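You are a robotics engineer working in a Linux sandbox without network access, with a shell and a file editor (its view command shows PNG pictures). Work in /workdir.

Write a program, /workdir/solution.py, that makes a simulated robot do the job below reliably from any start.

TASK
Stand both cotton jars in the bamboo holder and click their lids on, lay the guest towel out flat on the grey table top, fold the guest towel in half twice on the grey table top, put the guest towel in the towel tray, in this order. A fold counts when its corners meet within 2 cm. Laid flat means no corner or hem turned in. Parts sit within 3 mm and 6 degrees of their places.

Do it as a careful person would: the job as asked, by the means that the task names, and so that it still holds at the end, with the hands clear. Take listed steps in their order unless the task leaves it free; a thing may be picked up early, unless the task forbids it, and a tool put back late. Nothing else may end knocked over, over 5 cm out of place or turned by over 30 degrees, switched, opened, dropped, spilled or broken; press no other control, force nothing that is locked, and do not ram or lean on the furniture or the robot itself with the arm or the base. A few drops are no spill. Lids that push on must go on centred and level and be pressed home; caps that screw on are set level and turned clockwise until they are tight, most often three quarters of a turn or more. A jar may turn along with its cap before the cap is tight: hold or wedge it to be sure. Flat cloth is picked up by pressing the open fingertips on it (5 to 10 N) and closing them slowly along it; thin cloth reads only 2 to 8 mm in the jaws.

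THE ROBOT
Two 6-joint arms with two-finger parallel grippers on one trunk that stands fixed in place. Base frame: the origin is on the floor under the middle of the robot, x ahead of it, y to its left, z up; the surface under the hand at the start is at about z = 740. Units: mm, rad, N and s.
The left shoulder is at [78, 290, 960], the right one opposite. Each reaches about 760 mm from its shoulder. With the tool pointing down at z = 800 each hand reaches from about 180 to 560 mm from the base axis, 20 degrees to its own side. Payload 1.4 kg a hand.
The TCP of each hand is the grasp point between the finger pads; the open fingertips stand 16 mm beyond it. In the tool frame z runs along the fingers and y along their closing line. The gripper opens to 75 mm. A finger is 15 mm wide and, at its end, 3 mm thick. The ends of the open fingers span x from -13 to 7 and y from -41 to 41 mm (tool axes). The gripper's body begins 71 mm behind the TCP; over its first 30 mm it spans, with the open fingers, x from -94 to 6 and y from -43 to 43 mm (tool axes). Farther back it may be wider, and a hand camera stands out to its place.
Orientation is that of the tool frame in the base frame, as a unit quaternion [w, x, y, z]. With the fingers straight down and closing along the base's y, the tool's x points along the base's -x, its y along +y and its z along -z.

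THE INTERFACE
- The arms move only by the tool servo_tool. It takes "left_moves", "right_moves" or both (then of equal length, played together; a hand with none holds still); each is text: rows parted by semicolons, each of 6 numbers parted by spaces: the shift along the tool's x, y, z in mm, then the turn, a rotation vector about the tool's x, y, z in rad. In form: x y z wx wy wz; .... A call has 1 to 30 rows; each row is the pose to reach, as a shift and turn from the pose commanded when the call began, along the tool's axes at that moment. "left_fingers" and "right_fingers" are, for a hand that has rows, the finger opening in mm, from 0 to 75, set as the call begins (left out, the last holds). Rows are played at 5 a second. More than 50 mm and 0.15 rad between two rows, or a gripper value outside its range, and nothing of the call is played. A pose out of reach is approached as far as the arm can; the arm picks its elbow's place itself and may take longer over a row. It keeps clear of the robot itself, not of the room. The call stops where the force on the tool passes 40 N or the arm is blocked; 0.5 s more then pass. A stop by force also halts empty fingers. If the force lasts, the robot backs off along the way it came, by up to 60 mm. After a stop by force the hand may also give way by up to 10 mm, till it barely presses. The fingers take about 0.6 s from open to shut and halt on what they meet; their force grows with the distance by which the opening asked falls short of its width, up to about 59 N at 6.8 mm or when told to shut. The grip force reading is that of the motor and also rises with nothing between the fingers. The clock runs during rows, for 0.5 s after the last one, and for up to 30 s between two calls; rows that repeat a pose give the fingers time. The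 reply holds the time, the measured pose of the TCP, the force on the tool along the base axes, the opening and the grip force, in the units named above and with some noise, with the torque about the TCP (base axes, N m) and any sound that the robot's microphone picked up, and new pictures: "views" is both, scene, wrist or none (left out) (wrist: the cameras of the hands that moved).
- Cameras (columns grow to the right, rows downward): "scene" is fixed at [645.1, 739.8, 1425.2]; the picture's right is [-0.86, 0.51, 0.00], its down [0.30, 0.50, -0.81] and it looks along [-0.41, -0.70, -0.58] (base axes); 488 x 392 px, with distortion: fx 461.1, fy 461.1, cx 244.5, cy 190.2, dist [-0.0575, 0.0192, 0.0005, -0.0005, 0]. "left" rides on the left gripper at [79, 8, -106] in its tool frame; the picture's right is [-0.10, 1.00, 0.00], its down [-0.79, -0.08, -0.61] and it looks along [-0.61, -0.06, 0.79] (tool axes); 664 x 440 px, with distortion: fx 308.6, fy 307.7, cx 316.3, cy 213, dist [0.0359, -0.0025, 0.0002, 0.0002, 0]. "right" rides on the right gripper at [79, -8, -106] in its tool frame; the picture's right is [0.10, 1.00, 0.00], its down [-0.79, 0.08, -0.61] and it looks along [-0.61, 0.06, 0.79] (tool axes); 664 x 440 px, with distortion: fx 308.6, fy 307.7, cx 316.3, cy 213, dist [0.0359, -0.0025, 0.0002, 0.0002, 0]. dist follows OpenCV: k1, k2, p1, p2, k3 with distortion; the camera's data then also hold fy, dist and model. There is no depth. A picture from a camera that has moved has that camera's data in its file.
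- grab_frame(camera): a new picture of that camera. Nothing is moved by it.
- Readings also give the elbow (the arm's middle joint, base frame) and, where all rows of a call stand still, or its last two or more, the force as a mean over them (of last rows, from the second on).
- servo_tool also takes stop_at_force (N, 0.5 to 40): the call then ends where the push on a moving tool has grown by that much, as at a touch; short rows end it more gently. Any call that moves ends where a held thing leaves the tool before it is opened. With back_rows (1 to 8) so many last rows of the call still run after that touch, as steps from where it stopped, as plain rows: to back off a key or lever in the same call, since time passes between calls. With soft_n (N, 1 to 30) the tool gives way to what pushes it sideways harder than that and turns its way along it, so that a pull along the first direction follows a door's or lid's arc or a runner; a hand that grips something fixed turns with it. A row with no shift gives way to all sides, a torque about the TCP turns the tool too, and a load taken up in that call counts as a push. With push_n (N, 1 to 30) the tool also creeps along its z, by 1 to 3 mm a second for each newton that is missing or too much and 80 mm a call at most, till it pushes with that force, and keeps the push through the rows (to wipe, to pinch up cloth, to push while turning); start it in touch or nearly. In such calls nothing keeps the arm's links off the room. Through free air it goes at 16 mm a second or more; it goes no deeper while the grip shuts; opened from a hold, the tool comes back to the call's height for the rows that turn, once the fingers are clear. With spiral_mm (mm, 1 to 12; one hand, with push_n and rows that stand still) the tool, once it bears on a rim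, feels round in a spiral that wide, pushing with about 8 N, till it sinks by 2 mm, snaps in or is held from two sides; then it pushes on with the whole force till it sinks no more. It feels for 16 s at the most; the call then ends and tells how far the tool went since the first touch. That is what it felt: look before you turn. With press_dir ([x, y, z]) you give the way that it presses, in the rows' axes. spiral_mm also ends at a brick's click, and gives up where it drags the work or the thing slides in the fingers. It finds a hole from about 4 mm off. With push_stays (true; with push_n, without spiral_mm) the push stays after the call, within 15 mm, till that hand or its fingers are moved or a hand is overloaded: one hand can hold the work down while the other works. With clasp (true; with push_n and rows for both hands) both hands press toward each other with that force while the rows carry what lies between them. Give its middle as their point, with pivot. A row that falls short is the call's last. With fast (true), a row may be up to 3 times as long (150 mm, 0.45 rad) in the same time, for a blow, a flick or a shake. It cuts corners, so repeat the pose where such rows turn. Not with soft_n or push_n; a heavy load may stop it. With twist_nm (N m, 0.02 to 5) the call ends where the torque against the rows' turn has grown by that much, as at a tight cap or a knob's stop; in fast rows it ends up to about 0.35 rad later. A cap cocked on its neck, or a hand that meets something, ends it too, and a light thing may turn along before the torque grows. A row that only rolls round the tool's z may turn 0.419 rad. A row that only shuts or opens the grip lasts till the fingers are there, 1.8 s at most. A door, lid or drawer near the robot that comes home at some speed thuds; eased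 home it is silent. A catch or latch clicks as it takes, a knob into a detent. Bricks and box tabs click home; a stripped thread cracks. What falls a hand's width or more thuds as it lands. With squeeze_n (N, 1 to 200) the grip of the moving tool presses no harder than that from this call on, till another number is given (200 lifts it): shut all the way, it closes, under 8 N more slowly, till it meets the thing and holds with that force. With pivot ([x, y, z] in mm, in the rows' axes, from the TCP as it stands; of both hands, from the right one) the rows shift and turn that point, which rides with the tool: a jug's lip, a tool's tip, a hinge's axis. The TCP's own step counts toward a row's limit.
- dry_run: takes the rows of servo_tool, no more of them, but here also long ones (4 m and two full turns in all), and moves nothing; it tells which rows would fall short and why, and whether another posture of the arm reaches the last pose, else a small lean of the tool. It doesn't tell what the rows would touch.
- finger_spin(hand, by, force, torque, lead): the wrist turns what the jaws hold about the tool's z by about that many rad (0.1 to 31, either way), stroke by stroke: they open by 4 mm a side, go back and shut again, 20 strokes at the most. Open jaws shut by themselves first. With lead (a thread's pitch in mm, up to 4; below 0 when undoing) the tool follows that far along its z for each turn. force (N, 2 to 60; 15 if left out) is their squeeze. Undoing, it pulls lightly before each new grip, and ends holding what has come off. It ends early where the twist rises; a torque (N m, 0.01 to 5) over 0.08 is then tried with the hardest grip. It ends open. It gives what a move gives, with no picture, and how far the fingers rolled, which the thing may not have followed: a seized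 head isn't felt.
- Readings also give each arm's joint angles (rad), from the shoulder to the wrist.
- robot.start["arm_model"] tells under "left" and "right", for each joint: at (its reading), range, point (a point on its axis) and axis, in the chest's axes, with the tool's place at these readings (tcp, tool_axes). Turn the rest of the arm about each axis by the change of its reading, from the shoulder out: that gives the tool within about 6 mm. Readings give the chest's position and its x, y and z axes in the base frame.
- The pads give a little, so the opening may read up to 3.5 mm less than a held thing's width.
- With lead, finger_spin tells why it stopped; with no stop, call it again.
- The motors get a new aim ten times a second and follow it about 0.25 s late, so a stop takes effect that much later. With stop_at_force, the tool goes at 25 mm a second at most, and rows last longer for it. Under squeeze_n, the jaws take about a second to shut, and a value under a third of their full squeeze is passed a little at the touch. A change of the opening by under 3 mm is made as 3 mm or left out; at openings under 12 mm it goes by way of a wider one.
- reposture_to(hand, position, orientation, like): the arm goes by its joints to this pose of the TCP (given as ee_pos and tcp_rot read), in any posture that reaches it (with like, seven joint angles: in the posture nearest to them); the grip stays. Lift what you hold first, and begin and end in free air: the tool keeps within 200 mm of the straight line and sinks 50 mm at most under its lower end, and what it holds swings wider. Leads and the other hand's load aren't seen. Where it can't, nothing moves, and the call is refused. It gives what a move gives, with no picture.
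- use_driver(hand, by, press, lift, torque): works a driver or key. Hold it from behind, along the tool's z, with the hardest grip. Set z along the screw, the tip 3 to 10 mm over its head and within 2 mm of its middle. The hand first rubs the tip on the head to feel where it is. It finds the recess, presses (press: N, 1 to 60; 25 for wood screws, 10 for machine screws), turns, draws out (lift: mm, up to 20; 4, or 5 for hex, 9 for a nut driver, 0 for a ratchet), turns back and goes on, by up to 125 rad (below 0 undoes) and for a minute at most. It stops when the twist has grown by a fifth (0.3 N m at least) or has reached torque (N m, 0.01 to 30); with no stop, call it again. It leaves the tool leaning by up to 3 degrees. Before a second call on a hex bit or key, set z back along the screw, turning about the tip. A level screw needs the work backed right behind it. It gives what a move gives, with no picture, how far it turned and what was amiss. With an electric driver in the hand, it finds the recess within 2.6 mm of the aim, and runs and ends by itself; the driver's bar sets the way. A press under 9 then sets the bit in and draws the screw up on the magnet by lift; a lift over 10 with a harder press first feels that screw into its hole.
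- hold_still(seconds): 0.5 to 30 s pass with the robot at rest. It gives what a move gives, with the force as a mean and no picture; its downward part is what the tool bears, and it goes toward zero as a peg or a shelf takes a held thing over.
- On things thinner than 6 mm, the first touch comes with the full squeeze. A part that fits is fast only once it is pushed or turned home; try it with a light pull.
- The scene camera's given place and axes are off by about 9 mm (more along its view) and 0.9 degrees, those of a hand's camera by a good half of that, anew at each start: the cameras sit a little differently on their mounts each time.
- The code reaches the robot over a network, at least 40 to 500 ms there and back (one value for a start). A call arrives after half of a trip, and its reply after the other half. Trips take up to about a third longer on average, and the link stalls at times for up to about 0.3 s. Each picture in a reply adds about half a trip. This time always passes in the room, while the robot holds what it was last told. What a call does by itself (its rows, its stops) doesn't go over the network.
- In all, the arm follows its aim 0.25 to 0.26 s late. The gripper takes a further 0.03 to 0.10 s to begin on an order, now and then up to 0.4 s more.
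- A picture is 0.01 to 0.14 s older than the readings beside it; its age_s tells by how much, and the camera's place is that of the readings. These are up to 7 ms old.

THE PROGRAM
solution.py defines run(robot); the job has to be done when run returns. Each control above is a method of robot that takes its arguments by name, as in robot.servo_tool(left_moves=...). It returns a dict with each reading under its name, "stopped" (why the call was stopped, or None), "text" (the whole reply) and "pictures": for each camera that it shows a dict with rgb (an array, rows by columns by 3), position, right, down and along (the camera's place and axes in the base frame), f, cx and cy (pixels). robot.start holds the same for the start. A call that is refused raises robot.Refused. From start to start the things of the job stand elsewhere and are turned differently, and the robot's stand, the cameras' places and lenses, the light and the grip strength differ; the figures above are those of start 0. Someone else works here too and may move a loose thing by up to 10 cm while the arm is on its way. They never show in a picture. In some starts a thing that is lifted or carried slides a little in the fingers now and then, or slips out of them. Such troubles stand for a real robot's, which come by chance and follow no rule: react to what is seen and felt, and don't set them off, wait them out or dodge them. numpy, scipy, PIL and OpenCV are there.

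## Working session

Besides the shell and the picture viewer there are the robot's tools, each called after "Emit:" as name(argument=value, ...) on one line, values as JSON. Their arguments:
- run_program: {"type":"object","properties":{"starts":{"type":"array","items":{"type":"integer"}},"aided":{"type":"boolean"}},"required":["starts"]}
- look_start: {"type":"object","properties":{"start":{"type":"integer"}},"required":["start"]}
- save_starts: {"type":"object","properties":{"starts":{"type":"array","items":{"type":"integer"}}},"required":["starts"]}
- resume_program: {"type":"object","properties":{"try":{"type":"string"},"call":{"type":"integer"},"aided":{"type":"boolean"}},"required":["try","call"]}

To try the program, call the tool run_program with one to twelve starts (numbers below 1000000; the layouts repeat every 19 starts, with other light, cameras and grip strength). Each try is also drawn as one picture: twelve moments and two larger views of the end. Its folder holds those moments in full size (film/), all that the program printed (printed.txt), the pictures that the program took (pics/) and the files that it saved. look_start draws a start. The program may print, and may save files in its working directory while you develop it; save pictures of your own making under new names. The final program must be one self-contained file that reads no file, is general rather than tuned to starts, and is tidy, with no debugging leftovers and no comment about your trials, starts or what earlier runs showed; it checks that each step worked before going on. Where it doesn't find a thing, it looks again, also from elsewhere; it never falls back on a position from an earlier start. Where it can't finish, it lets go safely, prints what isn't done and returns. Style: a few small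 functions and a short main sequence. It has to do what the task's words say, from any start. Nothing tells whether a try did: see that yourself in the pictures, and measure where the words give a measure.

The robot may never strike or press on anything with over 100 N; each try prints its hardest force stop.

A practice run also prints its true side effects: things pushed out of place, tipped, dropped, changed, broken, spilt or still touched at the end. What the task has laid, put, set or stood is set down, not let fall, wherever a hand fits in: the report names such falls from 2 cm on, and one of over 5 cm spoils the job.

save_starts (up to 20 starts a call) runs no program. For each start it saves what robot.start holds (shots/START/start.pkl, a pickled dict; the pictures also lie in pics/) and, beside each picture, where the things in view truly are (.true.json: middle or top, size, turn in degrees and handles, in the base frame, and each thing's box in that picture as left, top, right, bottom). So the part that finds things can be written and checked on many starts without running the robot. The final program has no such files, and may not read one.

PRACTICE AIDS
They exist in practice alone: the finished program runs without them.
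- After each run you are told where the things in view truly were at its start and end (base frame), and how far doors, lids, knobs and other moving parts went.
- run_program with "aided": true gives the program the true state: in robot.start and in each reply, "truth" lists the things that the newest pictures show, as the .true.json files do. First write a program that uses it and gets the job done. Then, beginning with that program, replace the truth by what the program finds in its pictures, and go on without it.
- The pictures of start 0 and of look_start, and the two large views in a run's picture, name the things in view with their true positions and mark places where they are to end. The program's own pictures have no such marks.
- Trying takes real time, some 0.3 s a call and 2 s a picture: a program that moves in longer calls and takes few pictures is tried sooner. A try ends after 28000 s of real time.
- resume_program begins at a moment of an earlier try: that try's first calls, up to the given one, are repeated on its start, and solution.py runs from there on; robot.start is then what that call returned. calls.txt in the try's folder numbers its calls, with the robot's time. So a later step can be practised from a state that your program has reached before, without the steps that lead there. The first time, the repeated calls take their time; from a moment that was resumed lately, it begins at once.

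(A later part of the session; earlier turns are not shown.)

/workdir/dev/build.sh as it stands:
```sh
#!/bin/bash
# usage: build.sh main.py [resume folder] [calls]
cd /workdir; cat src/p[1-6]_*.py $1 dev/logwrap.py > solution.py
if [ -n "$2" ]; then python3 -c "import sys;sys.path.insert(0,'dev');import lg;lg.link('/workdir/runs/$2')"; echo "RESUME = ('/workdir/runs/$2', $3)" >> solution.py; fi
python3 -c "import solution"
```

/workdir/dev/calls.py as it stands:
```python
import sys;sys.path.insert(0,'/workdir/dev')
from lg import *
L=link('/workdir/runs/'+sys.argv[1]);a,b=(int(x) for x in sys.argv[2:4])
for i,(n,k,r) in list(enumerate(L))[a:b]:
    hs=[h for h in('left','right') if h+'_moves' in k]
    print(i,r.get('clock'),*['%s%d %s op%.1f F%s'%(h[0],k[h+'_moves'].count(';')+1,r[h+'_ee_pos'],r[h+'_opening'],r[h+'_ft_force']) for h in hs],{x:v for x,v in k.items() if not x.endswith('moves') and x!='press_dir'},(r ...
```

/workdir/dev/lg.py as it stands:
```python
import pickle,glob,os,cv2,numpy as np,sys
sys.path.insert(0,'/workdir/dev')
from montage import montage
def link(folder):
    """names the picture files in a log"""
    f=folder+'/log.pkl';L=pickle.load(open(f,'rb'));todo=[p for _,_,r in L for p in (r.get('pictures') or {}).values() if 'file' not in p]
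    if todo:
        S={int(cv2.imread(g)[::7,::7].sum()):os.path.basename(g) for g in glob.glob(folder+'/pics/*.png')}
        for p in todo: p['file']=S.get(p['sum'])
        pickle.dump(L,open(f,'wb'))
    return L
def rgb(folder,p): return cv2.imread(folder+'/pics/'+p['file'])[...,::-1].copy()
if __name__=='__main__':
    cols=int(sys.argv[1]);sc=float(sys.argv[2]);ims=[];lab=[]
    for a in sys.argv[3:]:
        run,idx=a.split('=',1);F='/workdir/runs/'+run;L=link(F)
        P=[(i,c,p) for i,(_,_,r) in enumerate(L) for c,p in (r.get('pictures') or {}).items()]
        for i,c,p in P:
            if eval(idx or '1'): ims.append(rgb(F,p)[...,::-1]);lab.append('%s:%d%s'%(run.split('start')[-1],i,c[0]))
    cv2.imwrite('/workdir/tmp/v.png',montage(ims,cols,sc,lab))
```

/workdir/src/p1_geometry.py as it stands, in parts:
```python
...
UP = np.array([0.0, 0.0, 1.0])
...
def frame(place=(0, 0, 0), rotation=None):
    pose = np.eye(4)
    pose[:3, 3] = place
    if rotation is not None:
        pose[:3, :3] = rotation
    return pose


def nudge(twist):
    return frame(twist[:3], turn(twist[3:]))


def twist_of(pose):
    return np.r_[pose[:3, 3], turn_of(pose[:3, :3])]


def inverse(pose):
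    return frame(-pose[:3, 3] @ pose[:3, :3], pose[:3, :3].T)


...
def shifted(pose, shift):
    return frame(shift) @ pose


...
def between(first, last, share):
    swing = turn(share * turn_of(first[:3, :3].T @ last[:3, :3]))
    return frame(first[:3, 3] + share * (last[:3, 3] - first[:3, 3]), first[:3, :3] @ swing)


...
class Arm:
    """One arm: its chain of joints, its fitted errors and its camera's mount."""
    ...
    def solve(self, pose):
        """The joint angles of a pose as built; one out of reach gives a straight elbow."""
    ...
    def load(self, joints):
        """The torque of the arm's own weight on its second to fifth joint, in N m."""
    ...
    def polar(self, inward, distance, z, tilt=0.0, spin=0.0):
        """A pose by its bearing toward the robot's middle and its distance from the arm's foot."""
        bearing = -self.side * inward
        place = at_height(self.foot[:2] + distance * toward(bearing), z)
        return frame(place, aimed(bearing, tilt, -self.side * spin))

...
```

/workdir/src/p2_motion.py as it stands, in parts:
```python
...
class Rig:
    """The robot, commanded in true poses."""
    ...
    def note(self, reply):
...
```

View /workdir/tmp/v.png

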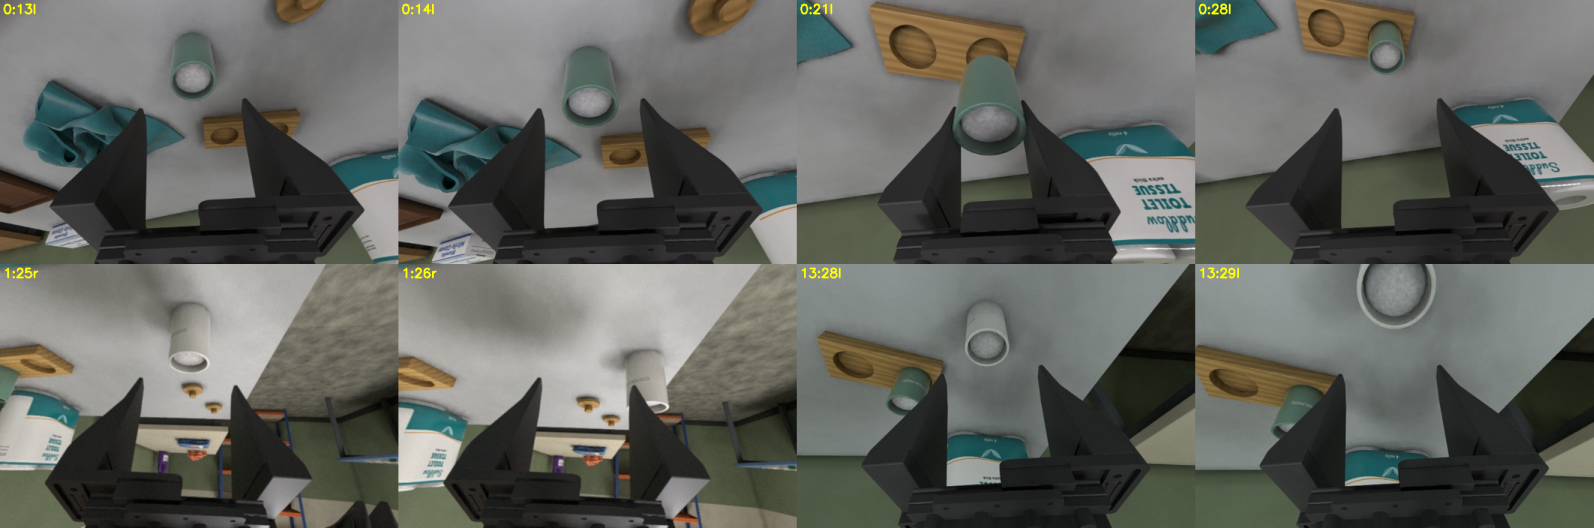

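```bash
cd /workdir && python3 dev/calls.py 010_start0 20 40 | cut -c1-200; cat > tmp/t8.py <<'EOF'
import sys;sys.path.insert(0,'/workdir/dev')
from tsurvey import *
np.set_printoptions(precision=1,suppress=True,linewidth=200,formatter={'float':lambda x:'%6.1f'%x})
L=link('/workdir/runs/'+sys.argv[1]);h=sys.argv[2];a=Arm(h)
def rd(r): w,x,y,z=r[h+'_tcp_rot'];return frame(r[h+'_ee_pos'],Rotation.from_quat([x,y,z,w]).as_matrix())
C=rd(L[0][2]);q0=a.solve(C);c0=q0
for i,(n,k,r) in enumerate(L):
    if h+'_moves' in k:
        row=np.array(k[h+'_moves'].split(';')[-1].split(),float);C=C@nudge(row);q=a.solve(rd(r));c=a.solve(C)
        if i>=int(sys.argv[3]): print(i,'cmd-meas',(C-rd(r))[:3,3],'dcmd',np.clip((c-c0)*1e3,-99,99),'dq',np.clip((q-q0)*1e3,-99,99),'err',(c-q)*1e3)
        q0=q;c0=c
EOF
python3 tmp/t8.py 010_start11 left 8
```

```text
20 90.1 l6 [347.1, 174.1, 789.4] op47.5 F[0.3, -0.8, 1.4] {'squeeze_n': 40, 'left_fingers': 0}  
21 93.0 l11 [525.3, 235.0, 882.0] op47.5 F[-7.6, 1.6, -2.3] {'views': 'wrist'}  
22 95.4 l6 [540.0, 232.9, 817.4] op47.5 F[-4.1, 0.8, 0.2] {}  
23 96.3 l1 [540.8, 231.5, 816.6] op47.5 F[-8.3, 1.8, -1.9] {}  
24 98.1 l6 [540.3, 231.6, 807.5] op47.5 F[0.8, 0.8, 1.2] {'stop_at_force': 9} stopped in row 6 (left hand):  
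25 99.2 l4 [540.4, 231.7, 807.5] op47.5 F[-0.4, -0.3, 1.2] {'stop_at_force': 9} stopped in row 2 (left hand):  
26 101.2 l4 [542.0, 231.1, 809.0] op65.5 F[5.4, -0.1, 0.1] {'left_fingers': 66}  
27 103.0 l6 [528.1, 233.4, 899.2] op65.5 F[-2.1, 0.9, -3.2] {}  
28 104.4 l19 [516.2, 235.6, 959.0] op74.5 F[6.8, -1.4, 1.1] {'left_fingers': 75, 'views': 'wrist'}  
29 107.0 l8 [213.1, 387.0, 886.3] op74.5 F[-1.8, -2.5, -0.5] {}  
8 cmd-meas [   1.8    1.9    2.2] dcmd [ -82.1  -99.0  -99.0  -99.0   99.0  -99.0] dq [ -85.0  -99.0  -99.0  -99.0   99.0  -99.0] err [  -2.1   -0.8    0.0  -10.5    6.5  -10.0]
9 cmd-meas [  -1.2    0.2   -1.1] dcmd [ -99.0   99.0   99.0   99.0  -99.0   99.0] dq [ -99.0   99.0   99.0   99.0  -87.0   99.0] err [  -9.0    2.5    3.7    0.2   -5.8   -0.4]
10 cmd-meas [   1.5    0.7    0.8] dcmd [ -99.0  -50.1   -5.9  -15.7   -1.2    9.3] dq [ -99.0  -48.7    2.9  -15.7   -4.6    0.1] err [   2.0    1.1   -5.1    0.2   -2.4    8.8]
12 cmd-meas [   0.4    0.7   -0.4] dcmd [  99.0  -64.4   99.0  -99.0  -31.9   30.6] dq [  99.0  -63.8   99.0  -99.0  -29.3   49.0] err [  -3.1    0.5    3.3   -7.8   -5.0   -9.6]
13 cmd-meas [   1.5   -0.4    0.7] dcmd [   1.5   99.0   19.3  -99.0   -8.1  -10.2] dq [   0.5   99.0   26.5  -99.0   -2.1  -13.7] err [  -2.1    1.5   -3.9   -0.3  -11.0   -6.1]
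14 cmd-meas [   1.9   -0.4    0.2] dcmd [   2.4   99.0  -44.5  -99.0   -5.3    4.6] dq [   0.5   99.0  -45.7  -99.0   -9.0    3.0] err [  -0.1    3.0   -2.7   -4.9   -7.2   -4.4]
15 cmd-meas [   2.3   -0.4    0.1] dcmd [   0.3    6.5    0.4   -8.9    2.9    0.3] dq [  -1.3    5.6   -0.4   -5.2   -0.7   -1.1] err [   1.5    3.9   -1.9   -8.7   -3.6   -3.0]
16 cmd-meas [   1.2    0.5   -0.4] dcmd [   1.6    0.9    0.9   -3.8    3.6    1.4] dq [   3.1   -0.3    3.7  -11.9   -0.2   -0.5] err [  -0.0    5.0   -4.7   -0.6    0.3   -1.2]
17 cmd-meas [  -0.5    0.4   -0.1] dcmd [  -1.6    1.1   -2.9    8.2    3.8    1.9] dq [  -0.8    6.1   -6.5    4.0    2.5    0.4] err [  -0.8   -0.0   -1.1    3.6    1.6    0.3]
18 cmd-meas [  -1.7    0.1    0.3] dcmd [  -0.8   -5.0    3.6    4.2    1.3    1.4] dq [  -1.3   -0.9    1.3   -0.4   -0.8   -1.1] err [  -0.2   -4.2    1.2    8.1    3.6    2.7]
19 cmd-meas [  -0.4    0.3    0.8] dcmd [   0.6   -4.1    2.3    4.6    2.0    2.5] dq [  -1.4   -5.7    6.7    3.6   -2.3   -1.0] err [   1.7   -2.6   -3.2    9.2    7.9    6.3]
20 cmd-meas [  -0.1    0.3   -0.1] dcmd [   0.0    0.1    0.3    1.1    0.4   -0.0] dq [   0.9   -3.5   -0.2    5.6    4.4    5.7] err [   0.8    1.0   -2.7    4.6    3.9    0.6]
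21 cmd-meas [   1.6   -2.1   -2.2] dcmd [  99.0   99.0  -99.0   99.0   -1.9    2.6] dq [  99.0   99.0  -99.0   99.0    4.9    5.9] err [   3.6    8.8   -6.3   -0.8   -3.0   -2.7]
22 cmd-meas [   2.7   -0.2   -0.8] dcmd [   2.5   99.0  -99.0  -42.2   -6.7   -3.8] dq [   5.7   99.0  -99.0  -26.0   -7.0   -3.3] err [   0.5    3.1    2.3  -17.0   -2.7   -3.2]
23 cmd-meas [   3.8    0.9    3.6] dcmd [  -3.6   -6.6   11.9  -18.4   -0.0   -0.7] dq [  -1.8   -0.4   15.7  -21.7    0.1   -3.6] err [  -1.4   -3.1   -1.5  -13.7   -2.8   -0.4]
24 cmd-meas [   2.8    0.4    3.8] dcmd [  -1.9   -6.6   -3.2    3.0   -0.1    2.8] dq [  -2.0   -5.2   -3.6   -1.9    1.6    2.2] err [  -1.3   -4.4   -1.1   -8.8   -4.5    0.2]
25 cmd-meas [   2.3    0.5    2.5] dcmd [   0.1   -1.1   -0.1    5.2   -1.7    0.5] dq [  -0.3   -3.3    0.1    4.0   -4.6   -1.1] err [  -0.8   -2.3   -1.3   -7.6   -1.6    1.8]
26 cmd-meas [   1.7    0.8    1.4] dcmd [   0.4    2.2   -0.3    1.3    2.9    1.7] dq [   0.6    0.4   -0.3   -0.1    0.3    0.5] err [  -1.0   -0.5   -1.3   -6.1    1.0    3.0]
27 cmd-meas [   4.0    0.7    4.4] dcmd [  -0.2    1.8   -0.0    1.4    2.6    1.2] dq [  -0.9    1.7   10.0   -1.6    2.4    0.1] err [  -0.2   -0.4  -11.3   -3.2    1.2    4.1]
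```

```bash
cd /workdir && python3 - <<'EOF'
import pickle
L=pickle.load(open('runs/010_start0/log.pkl','rb'))
n,k,r=L[28];print(k['left_moves'][:400]);print([l for l in r['text'].split('\n') if not l.startswith(('left_','right_','chest'))][:6], [x for x in r if not x.startswith(('left_','right_','chest'))])
EOF
cat > dev/e3.py <<'EOF'

def run(robot):
    rig=Rig(robot);a=rig.arms[0];C=[a.reading]
    def go(T,n,hold=0,**k):
        rows=[inverse(C[0])@between(C[0],T,(i+1)/n) for i in range(n)];rows+=rows[-1:]*hold
        rig.note(robot.servo_tool(left_moves=';'.join(' '.join('%.4f'%x for x in twist_of(r)) for r in rows),**k));C[0]=T
        return a.reading[:3,3]-T[:3,3]
    for (d,t) in ((330,0),(480,.3),(600,.75)):
        T=a.polar(0.2,d,900,t);go(T,12)
        E=[go(shifted(T,-30*UP),3)]
        for i in range(9): rig.note(robot.hold_still(seconds=.6));E.append(a.reading[:3,3]-C[0][:3,3])
        print(d,'hold');print(np.array(E).T)
        E=[go(shifted(C[0],-3*UP),2) for i in range(8)]
        print(d,'slow');print(np.array(E).T)
EOF
dev/build.sh dev/e3.py
```

```text
-4.7884 -0.0739 -39.7038 -0.0001 -0.0004 -0.0000; 5.4683 0.5567 -73.0049 -0.0001 0.0003 -0.0000; 10.1390 16.5720 -85.4853 -0.0052 0.0003 -0.0350; 17.9491 33.1107 -96.9985 -0.0103 0.0002 -0.0699; 38.7231 62.7733 -117.8408 -0.0204 0.0009 -0.1399; 66.7545 88.3447 -134.8264 -0.0303 0.0016 -0.2098; 100.8674 108.8628 -147.2319 -0.0402 0.0024 -0.2798; 139.6965 123.6580 -154.4302 -0.0500 0.0031 -0.3497; 1
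['clock: 104.4', 'left hand out of reach, approached as far as the arm can: row 2 (row 2: joint 4 at its end (1 is at the shoulder); short by 13.0 mm and 0.0 rad)', "left joints allow a turn about the tool's z of: [2.094, -2.094]"] ['stopped', 'text', 'clock', 'left hand out of reach, approached as far as the arm can', "left joints allow a turn about the tool's z of", 'truth', 'pictures']
```

Emit:
run_program(starts=[11], aided=true)

```text
start 11: the program ran to its end; ended at 79 s after 57 calls; force stops 0; side effects: none; picture: runs/011_start11/film.png
truly, at the start (base frame, mm): bamboo holder middle [607.0, 335.0, 750.0], turned 56.0 degrees; cotton bud jar middle [273.0, 422.0, 775.0], turned -51.0 degrees; cotton pad jar middle [416.0, 393.0, 775.0], turned -167.0 degrees; bamboo lid middle [342.0, 190.0, 754.0], turned -106.0 degrees; bamboo lid middle [313.0, 319.0, 754.0], turned -6.0 degrees; guest towel middle [460.0, -5.0, 759.0], its own corners [[412.0, -36.0, 743.0], [526.0, -90.0, 743.0], [503.0, 169.0, 743.0], [350.0, -48.0, 770.0]], 31% lying open; grey table top top [538.0, 0.0, 740.0], turned -90.0 degrees; tray top [388.0, -375.0, 746.0], turned -90.0 degrees; towel tray middle [388.0, -375.0, 752.0], turned -90.0 degrees
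truly, at the end (base frame, mm): bamboo holder middle [607.0, 335.0, 750.0], turned 56.0 degrees; cotton bud jar middle [273.0, 422.0, 775.0], turned -51.0 degrees; cotton pad jar middle [416.0, 393.0, 775.0], turned -167.0 degrees; bamboo lid middle [342.0, 190.0, 754.0], turned -106.0 degrees; bamboo lid middle [313.0, 319.0, 754.0], turned -6.0 degrees; guest towel middle [460.0, -5.0, 759.0], its own corners [[412.0, -36.0, 743.0], [526.0, -90.0, 743.0], [503.0, 169.0, 743.0], [350.0, -48.0, 770.0]], 31% lying open; tray top [388.0, -375.0, 746.0], turned -90.0 degrees; pack of toilet rolls middle [788.0, 520.0, 840.0], turned -95.0 degrees; towel tray middle [388.0, -375.0, 752.0], turned -90.0 degrees
330 hold
[[-1.4 -1.7 -1.8 -1.8 -1.9 -2.1 -2.1 -2.2 -2.2 -2.2]
 [-0.   0.1  0.2  0.2  0.2 -0.  -0.  -0.  -0.  -0. ]
 [ 1.3  1.   0.9  0.8  0.8  0.8  0.8  0.7  0.7  0.6]]
330 slow
[[-1.6 -1.2 -0.8 -0.6 -0.6 -0.8 -0.5 -1.3]
 [-0.4 -0.  -0.2 -0.3 -0.1 -0.1  0.2  0.1]
 [-0.2  0.4  0.3  0.3  0.5  0.8  0.6  0.3]]
480 hold
[[ 0.4 -1.  -1.1 -1.1 -1.1 -1.1 -1.2 -1.2 -1.2 -1.2]
 [ 0.3  0.2  0.2  0.2  0.2  0.2  0.2  0.2  0.2  0.2]
 [ 1.5 -2.5 -2.5 -2.4 -2.4 -2.4 -2.3 -2.3 -2.3 -2.2]]
480 slow
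[[-1.  -1.1 -1.1 -1.1 -1.5 -1.7 -0.7 -0.9]
 [ 0.5  0.9  0.5  0.5  0.3 -0.   0.6  0.7]
 [-1.3 -0.6 -0.7 -0.2 -0.1 -0.2  1.   0.1]]
600 hold
[[-0.2 -0.3 -0.4 -0.4 -0.7 -0.7 -0.8 -0.8 -0.8 -0.8]
 [ 0.8  0.8  0.8  0.8  0.9  0.9  0.9  0.9  0.9  0.9]
 [ 1.6  1.4  1.2  1.1  0.8  0.7  0.6  0.5  0.4  0.3]]
600 slow
[[ 0.2 -1.1 -0.4 -0.4 -1.  -0.6 -0.5 -0.3]
 [ 0.5  0.7  0.4  0.5  0.4  0.7  0.3  0.3]
 [ 0.5  0.   1.1  0.  -0.1 -0.1  0.1  0.8]]
calls 58 clock 79.0 real 49
```

```bash
cd /workdir; ls; ls src dev runs; wc -l src/*.py; cat src/p1_geometry.py src/p2_motion.py
```

```text
dev
pics
runs
shots
solution.py
src
start0
tmp
dev:
base.py
build.sh
cal0.py
calls.py
cam.py
e1.py
e2.py
e3.py
edge.py
errfit.py
fitdims.py
gripfit.py
kin0.py
lg.py
logwrap.py
montage.py
showlog.py
truepose.py
truepose2.py
tsurvey.py
x1.py
x2.py
x3.py
x4.py
x5.py

runs:
002_start0
003_start0
003_start19
004_start0
006_start0
006_start19
006_start38
007_start0
007_start19
007_start38
008_start0
009_start0
009_start1
009_start2
009_start3
009_start4
009_start5
009_start6
009_start7
009_start8
009_start9
010_start0
010_start1
010_start11
010_start13
011_start11

src:
p1_geometry.py
p2_motion.py
p3_vision.py
p4_scene.py
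p5_jars.py
  228 src/p1_geometry.py
   76 src/p2_motion.py
  291 src/p3_vision.py
  288 src/p4_scene.py
  215 src/p5_jars.py
 1098 total
"""Stand two cotton jars in their holder and lid them; flatten, fold and put away a guest towel.

The arms' readings are centimetres and degrees off, so the program first looks round with the hand
cameras and fits the arms' errors together with the places of the things. All poses after that are
true ones: 4 x 4 matrices in the base frame, in millimetres.
"""
import copy
import itertools
from collections import namedtuple
from functools import cached_property

import cv2
import numpy as np
from scipy.ndimage import map_coordinates
from scipy.spatial.transform import Rotation

TABLE = 740.0
UP = np.array([0.0, 0.0, 1.0])


class Failed(Exception):
    """A step could not be done."""


# ---------------------------------------------------------------- geometry

def turn(vector):
    return cv2.Rodrigues(np.asarray(vector, float))[0]


def turn_of(rotation):
    sine = (rotation - rotation.T)[[2, 0, 1], [1, 2, 0]] / 2
    if np.trace(rotation) < 0:
        return Rotation.from_matrix(rotation).as_rotvec()
    return sine / np.sinc(np.arctan2(length(sine), (np.trace(rotation) - 1) / 2) / np.pi)


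def about_y(angle):
    return turn([0, angle, 0])


def about_z(angle):
    return turn([0, 0, angle])


def frame(place=(0, 0, 0), rotation=None):
    pose = np.eye(4)
    pose[:3, 3] = place
    if rotation is not None:
        pose[:3, :3] = rotation
    return pose


def nudge(twist):
    return frame(twist[:3], turn(twist[3:]))


def twist_of(pose):
    return np.r_[pose[:3, 3], turn_of(pose[:3, :3])]


def inverse(pose):
    return frame(-pose[:3, 3] @ pose[:3, :3], pose[:3, :3].T)


def carry(pose, points):
    return np.asarray(points, float) @ pose[:3, :3].T + pose[:3, 3]


def shifted(pose, shift):
    return frame(shift) @ pose


def raised(pose, z):
    return shifted(pose, UP * max(0, z - pose[2, 3]))


def between(first, last, share):
    swing = turn(share * turn_of(first[:3, :3].T @ last[:3, :3]))
    return frame(first[:3, 3] + share * (last[:3, 3] - first[:3, 3]), first[:3, :3] @ swing)


def length(vector):
    return np.sqrt(np.einsum("...i,...i", vector, vector))


def unit(vector):
    return vector / (length(vector)[..., None] + 1e-12)


def heading(vector):
    return np.arctan2(vector[1], vector[0])


def toward(angle):
    return np.array([np.cos(angle), np.sin(angle)])


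def left_of(vector):
    return np.stack([-vector[..., 1], vector[..., 0]], -1)


def at_height(place, z):
    return np.array([place[0], place[1], z])


def off_segment(points, first, last):
    share = np.clip((points - first) @ (last - first) / (length(last - first) ** 2 + 1e-9), 0, 1)
    return length(points - first - share[..., None] * (last - first))


# ---------------------------------------------------------------- the arms' geometry

DOWN = np.diag([-1.0, 1.0, -1.0])
LOWEST = np.array([-2.583, -1.536, 0.45, -1.536, 0.035, -2.059])
HIGHEST = np.array([3.019, 2.059, 3.054, 1.536, 3.107, 2.059])
UPPER_ARM, FOREARM, WRIST_DROP = 264.0, np.array([245.0, 0, 60]), 74.0
WRIST_TO_TCP = np.array([44.0, 0, 166.3])
# The arm's errors: six joint offsets, the shift and lean of its foot, the give of four joints.
USUAL_ERRORS = np.r_[np.zeros(10), -0.012, 0, 1e-3, 1.8e-3, 5.5e-3, 0.03]
ERROR_SPREAD = np.r_[0.02, 0.02, 0.02, 0.06, 0.04, 0.06, 12, 7, 6, 0.004, 0.008, 0.002, 5e-4, 1e-3, 2e-3, 0.016]
CAMERA_MOUNT = {"left": frame([79.5, 7.9, -105.7], turn([-0.496, -0.548, 1.602])),
                "right": frame([79.5, -7.9, -105.7], turn([-0.533, -0.484, 1.416]))}


def aimed(bearing, tilt=0.0, spin=0.0):
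    """The tool pointing down, leaned out along a bearing by tilt and rolled about its axis by spin."""
    return about_z(bearing) @ about_y(-tilt) @ about_z(spin) @ DOWN


class Arm:
    """One arm: its chain of joints, its fitted errors and its camera's mount."""

    def __init__(self, name):
        self.name = name
        self.side = 1.0 if name == "left" else -1.0
        self.foot = np.array([60.0, 300.0 * self.side, 960.0])
        self.errors = USUAL_ERRORS.copy()
        self.mount = CAMERA_MOUNT[name]
        self.white = self.reading = self.joints = self.opening = self.force = self.held = None

    def chain(self, joints):
        """The tool's pose and the places of shoulder, elbow and the two wrist joints, as built."""
        rotation = about_z(-self.side * joints[0])
        places = [self.foot + rotation[:, 0] * 20]
        links = (UP * UPPER_ARM, FOREARM, -UP * WRIST_DROP)
        for angle, link in zip(joints[1:4] - [0, np.pi / 2, np.pi / 2], links):
            rotation = rotation @ about_y(angle)
            places.append(places[-1] + rotation @ link)
        rotation = rotation @ turn([self.side * (joints[4] - np.pi / 2), 0, 0])
        rotation = rotation @ about_z(self.side * joints[5]) @ DOWN
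        return frame(places[-1] + rotation @ WRIST_TO_TCP, rotation), np.array(places)

    def solve(self, pose):
        """The joint angles of a pose as built; one out of reach gives a straight elbow."""
        wrist = carry(pose, -WRIST_TO_TCP) - self.foot
        bearing = heading(wrist)
        m = about_z(-bearing) @ pose[:3, :3] @ DOWN
        pitch, sway = np.arctan2(m[0, 2], m[2, 2]), np.arcsin(np.clip(-m[1, 2], -1, 1))
        out = length(wrist[:2]) - 20 + WRIST_DROP * np.sin(pitch)
        up = wrist[2] + WRIST_DROP * np.cos(pitch)
        fore = length(FOREARM)
        bend = np.arccos(np.clip((out**2 + up**2 - UPPER_ARM**2 - fore**2) / (2 * UPPER_ARM * fore), -1, 1))
        shoulder = np.arctan2(out, up) - np.arctan2(fore * np.sin(bend), UPPER_ARM + fore * np.cos(bend))
        elbow = bend + np.arctan2(FOREARM[2], FOREARM[0])
        return np.array([-self.side * bearing, shoulder, elbow, pitch + np.pi - shoulder - elbow,
                         np.pi / 2 + self.side * sway, self.side * np.arctan2(m[1, 0], m[1, 1])])

    def load(self, joints):
        """The torque of the arm's own weight on its second to fifth joint, in N m."""
        tool, places = self.chain(joints)
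        middles = np.vstack([(places[:3] + places[1:]) / 2, places[3] + tool[:3, :3] @ [5, 0, 57]])
        weights = np.array([12.8, 9.8, 4.4, 11.3]) / 1000
        moments = np.array([weights[k:] @ (middles[k:, :2] - places[k, :2]) for k in range(4)])
        out = toward(-self.side * joints[0])
        return np.r_[moments[:3] @ out, self.side * np.cos(joints[1:4].sum()) * moments[3] @ left_of(out)]

    def truly(self, joints, errors=None, load=None):
        """Where the tool truly is when the motors read these angles."""
        errors = self.errors if errors is None else errors
        give = np.r_[0, errors[12:] * (self.load(joints) if load is None else load), 0]
        stand = frame(self.foot) @ nudge(errors[6:12]) @ frame(-self.foot)
        return stand @ self.chain(joints + errors[:6] + give)[0]

    def to_joints(self, pose):
        """The motor angles that put the tool truly at a pose."""
        stand = frame(self.foot) @ nudge(self.errors[6:12]) @ frame(-self.foot)
        joints = self.solve(inverse(stand) @ pose)
        return joints - self.errors[:6] - np.r_[0, self.errors[12:] * self.load(joints), 0]

    def slack(self, pose):
        """How far, in rad, the joints stay from their ends at a pose; below zero it is out of reach."""
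        joints = self.to_joints(pose)
        return min((joints - LOWEST).min(), (HIGHEST - joints).min())

    def swing(self, first, last):
        """Poses from one to another with the joints turning evenly, no lower than a straight line."""
        start, end = self.to_joints(first), self.to_joints(last)
        count = rows_between(first, last, ROW_SHIFT)
        path = [self.truly(start + (end - start) * (k + 1) / count) for k in range(count)]
        heights = np.linspace(first[2, 3], last[2, 3], count + 1)[1:]
        return [raised(pose, z) for pose, z in zip(path[:-1], heights)] + [last]

    def bearing(self, place):
        return heading(np.asarray(place)[:2] - self.foot[:2])

    def distance(self, place):
        return length(np.asarray(place)[:2] - self.foot[:2])

    def polar(self, inward, distance, z, tilt=0.0, spin=0.0):
        """A pose by its bearing toward the robot's middle and its distance from the arm's foot."""
        bearing = -self.side * inward
        place = at_height(self.foot[:2] + distance * toward(bearing), z)
        return frame(place, aimed(bearing, tilt, -self.side * spin))

    def body(self):
        """Points along the arm and its hand, as they stand."""
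        tool, places = self.chain(self.joints)
        line = np.vstack([places, carry(tool, [[-44, 0, -100], [0, 0, -30], [0, 0, -100], [79, 0, -106]])])
        return np.linspace(line[:-1], line[1:], 6).reshape(-1, 3)

    @property
    def pose(self):
        return self.truly(self.joints)

    @property
    def place(self):
        return self.pose[:3, 3]


# ---------------------------------------------------------------- moving

ROW_SHIFT, ROW_TURN = 42.0, 0.125


def rows_between(first, last, step):
    shift = length(last[:3, 3] - first[:3, 3])
    swing = length(turn_of(first[:3, :3].T @ last[:3, :3]))
    return int(np.ceil(max(1, shift / step, swing / ROW_TURN)))


class Rig:
    """The robot, commanded in true poses."""

    def __init__(self, robot):
        self.robot = robot
        self.arms = (Arm("left"), Arm("right"))
        self.note(robot.start)

    def other(self, arm):
        return self.arms[arm is self.arms[0]]

    def note(self, reply):
        self.reply = reply
        for arm in self.arms:
            w, x, y, z = reply[arm.name + "_tcp_rot"]
            arm.reading = frame(reply[arm.name + "_ee_pos"], Rotation.from_quat([x, y, z, w]).as_matrix())
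            arm.joints = arm.solve(arm.reading)
            arm.opening = reply[arm.name + "_opening"]
            arm.force = np.array(reply[arm.name + "_ft_force"])

    def play(self, steps, fingers=None, views=None, **options):
        """Play {arm: [pose, ...]}, a row for each pose; tell why it stopped early, if it did."""
        count = len(next(iter(steps.values())))
        for begin in range(0, count, 30):
            order = dict(options)
            for arm, poses in steps.items():
                rows = [inverse(arm.reading) @ arm.chain(arm.to_joints(p))[0] for p in poses[begin:begin + 30]]
                order[arm.name + "_moves"] = "; ".join(
                    " ".join("%.4f" % v for v in np.r_[row[:3, 3], turn_of(row[:3, :3])]) for row in rows)
                if fingers is not None:
                    order[arm.name + "_fingers"] = fingers
            if views and begin + 30 >= count:
                order["views"] = views
            self.note(self.robot.servo_tool(**order))
            if self.reply["stopped"]:
                break
        return self.reply["stopped"]

    def move(self, ways, step=ROW_SHIFT + 3, rest=0, **options):
        """Move in straight lines through {arm: [pose, ...]}, both arms in time, and rest so many rows."""
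        steps = {arm: [arm.pose] for arm in ways}
        for index in range(max(len(way) for way in ways.values())):
            goals = {arm: way[min(index, len(way) - 1)] for arm, way in ways.items()}
            count = max(rows_between(steps[arm][-1], goal, step) for arm, goal in goals.items())
            for arm, goal in goals.items():
                steps[arm] += [between(steps[arm][-1], goal, (k + 1) / count) for k in range(count)]
        return self.play({arm: poses[1:] + poses[-1:] * rest for arm, poses in steps.items()}, **options)

    def stay(self, arms, rows, **options):
        return self.play({arm: [arm.pose] * rows for arm in arms}, **options)

    def settle(self, goals, within=0.7, **options):
        """Take out what the soft joints left over at {arm: pose}; tell whether that worked."""
        for _ in range(5):
            if all(length(arm.place - goal[:3, 3]) < within for arm, goal in goals.items()):
                break
            self.move({arm: [goal] for arm, goal in goals.items()}, **options)
        return all(length(arm.place - goal[:3, 3]) < within + 2 for arm, goal in goals.items())

    def views(self):
        """The hand cameras' pictures in the last reply."""
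        pictures = self.reply["pictures"]
        return [View(arm, pictures[arm.name], self.other(arm).body()) for arm in self.arms if arm.name in pictures]
```

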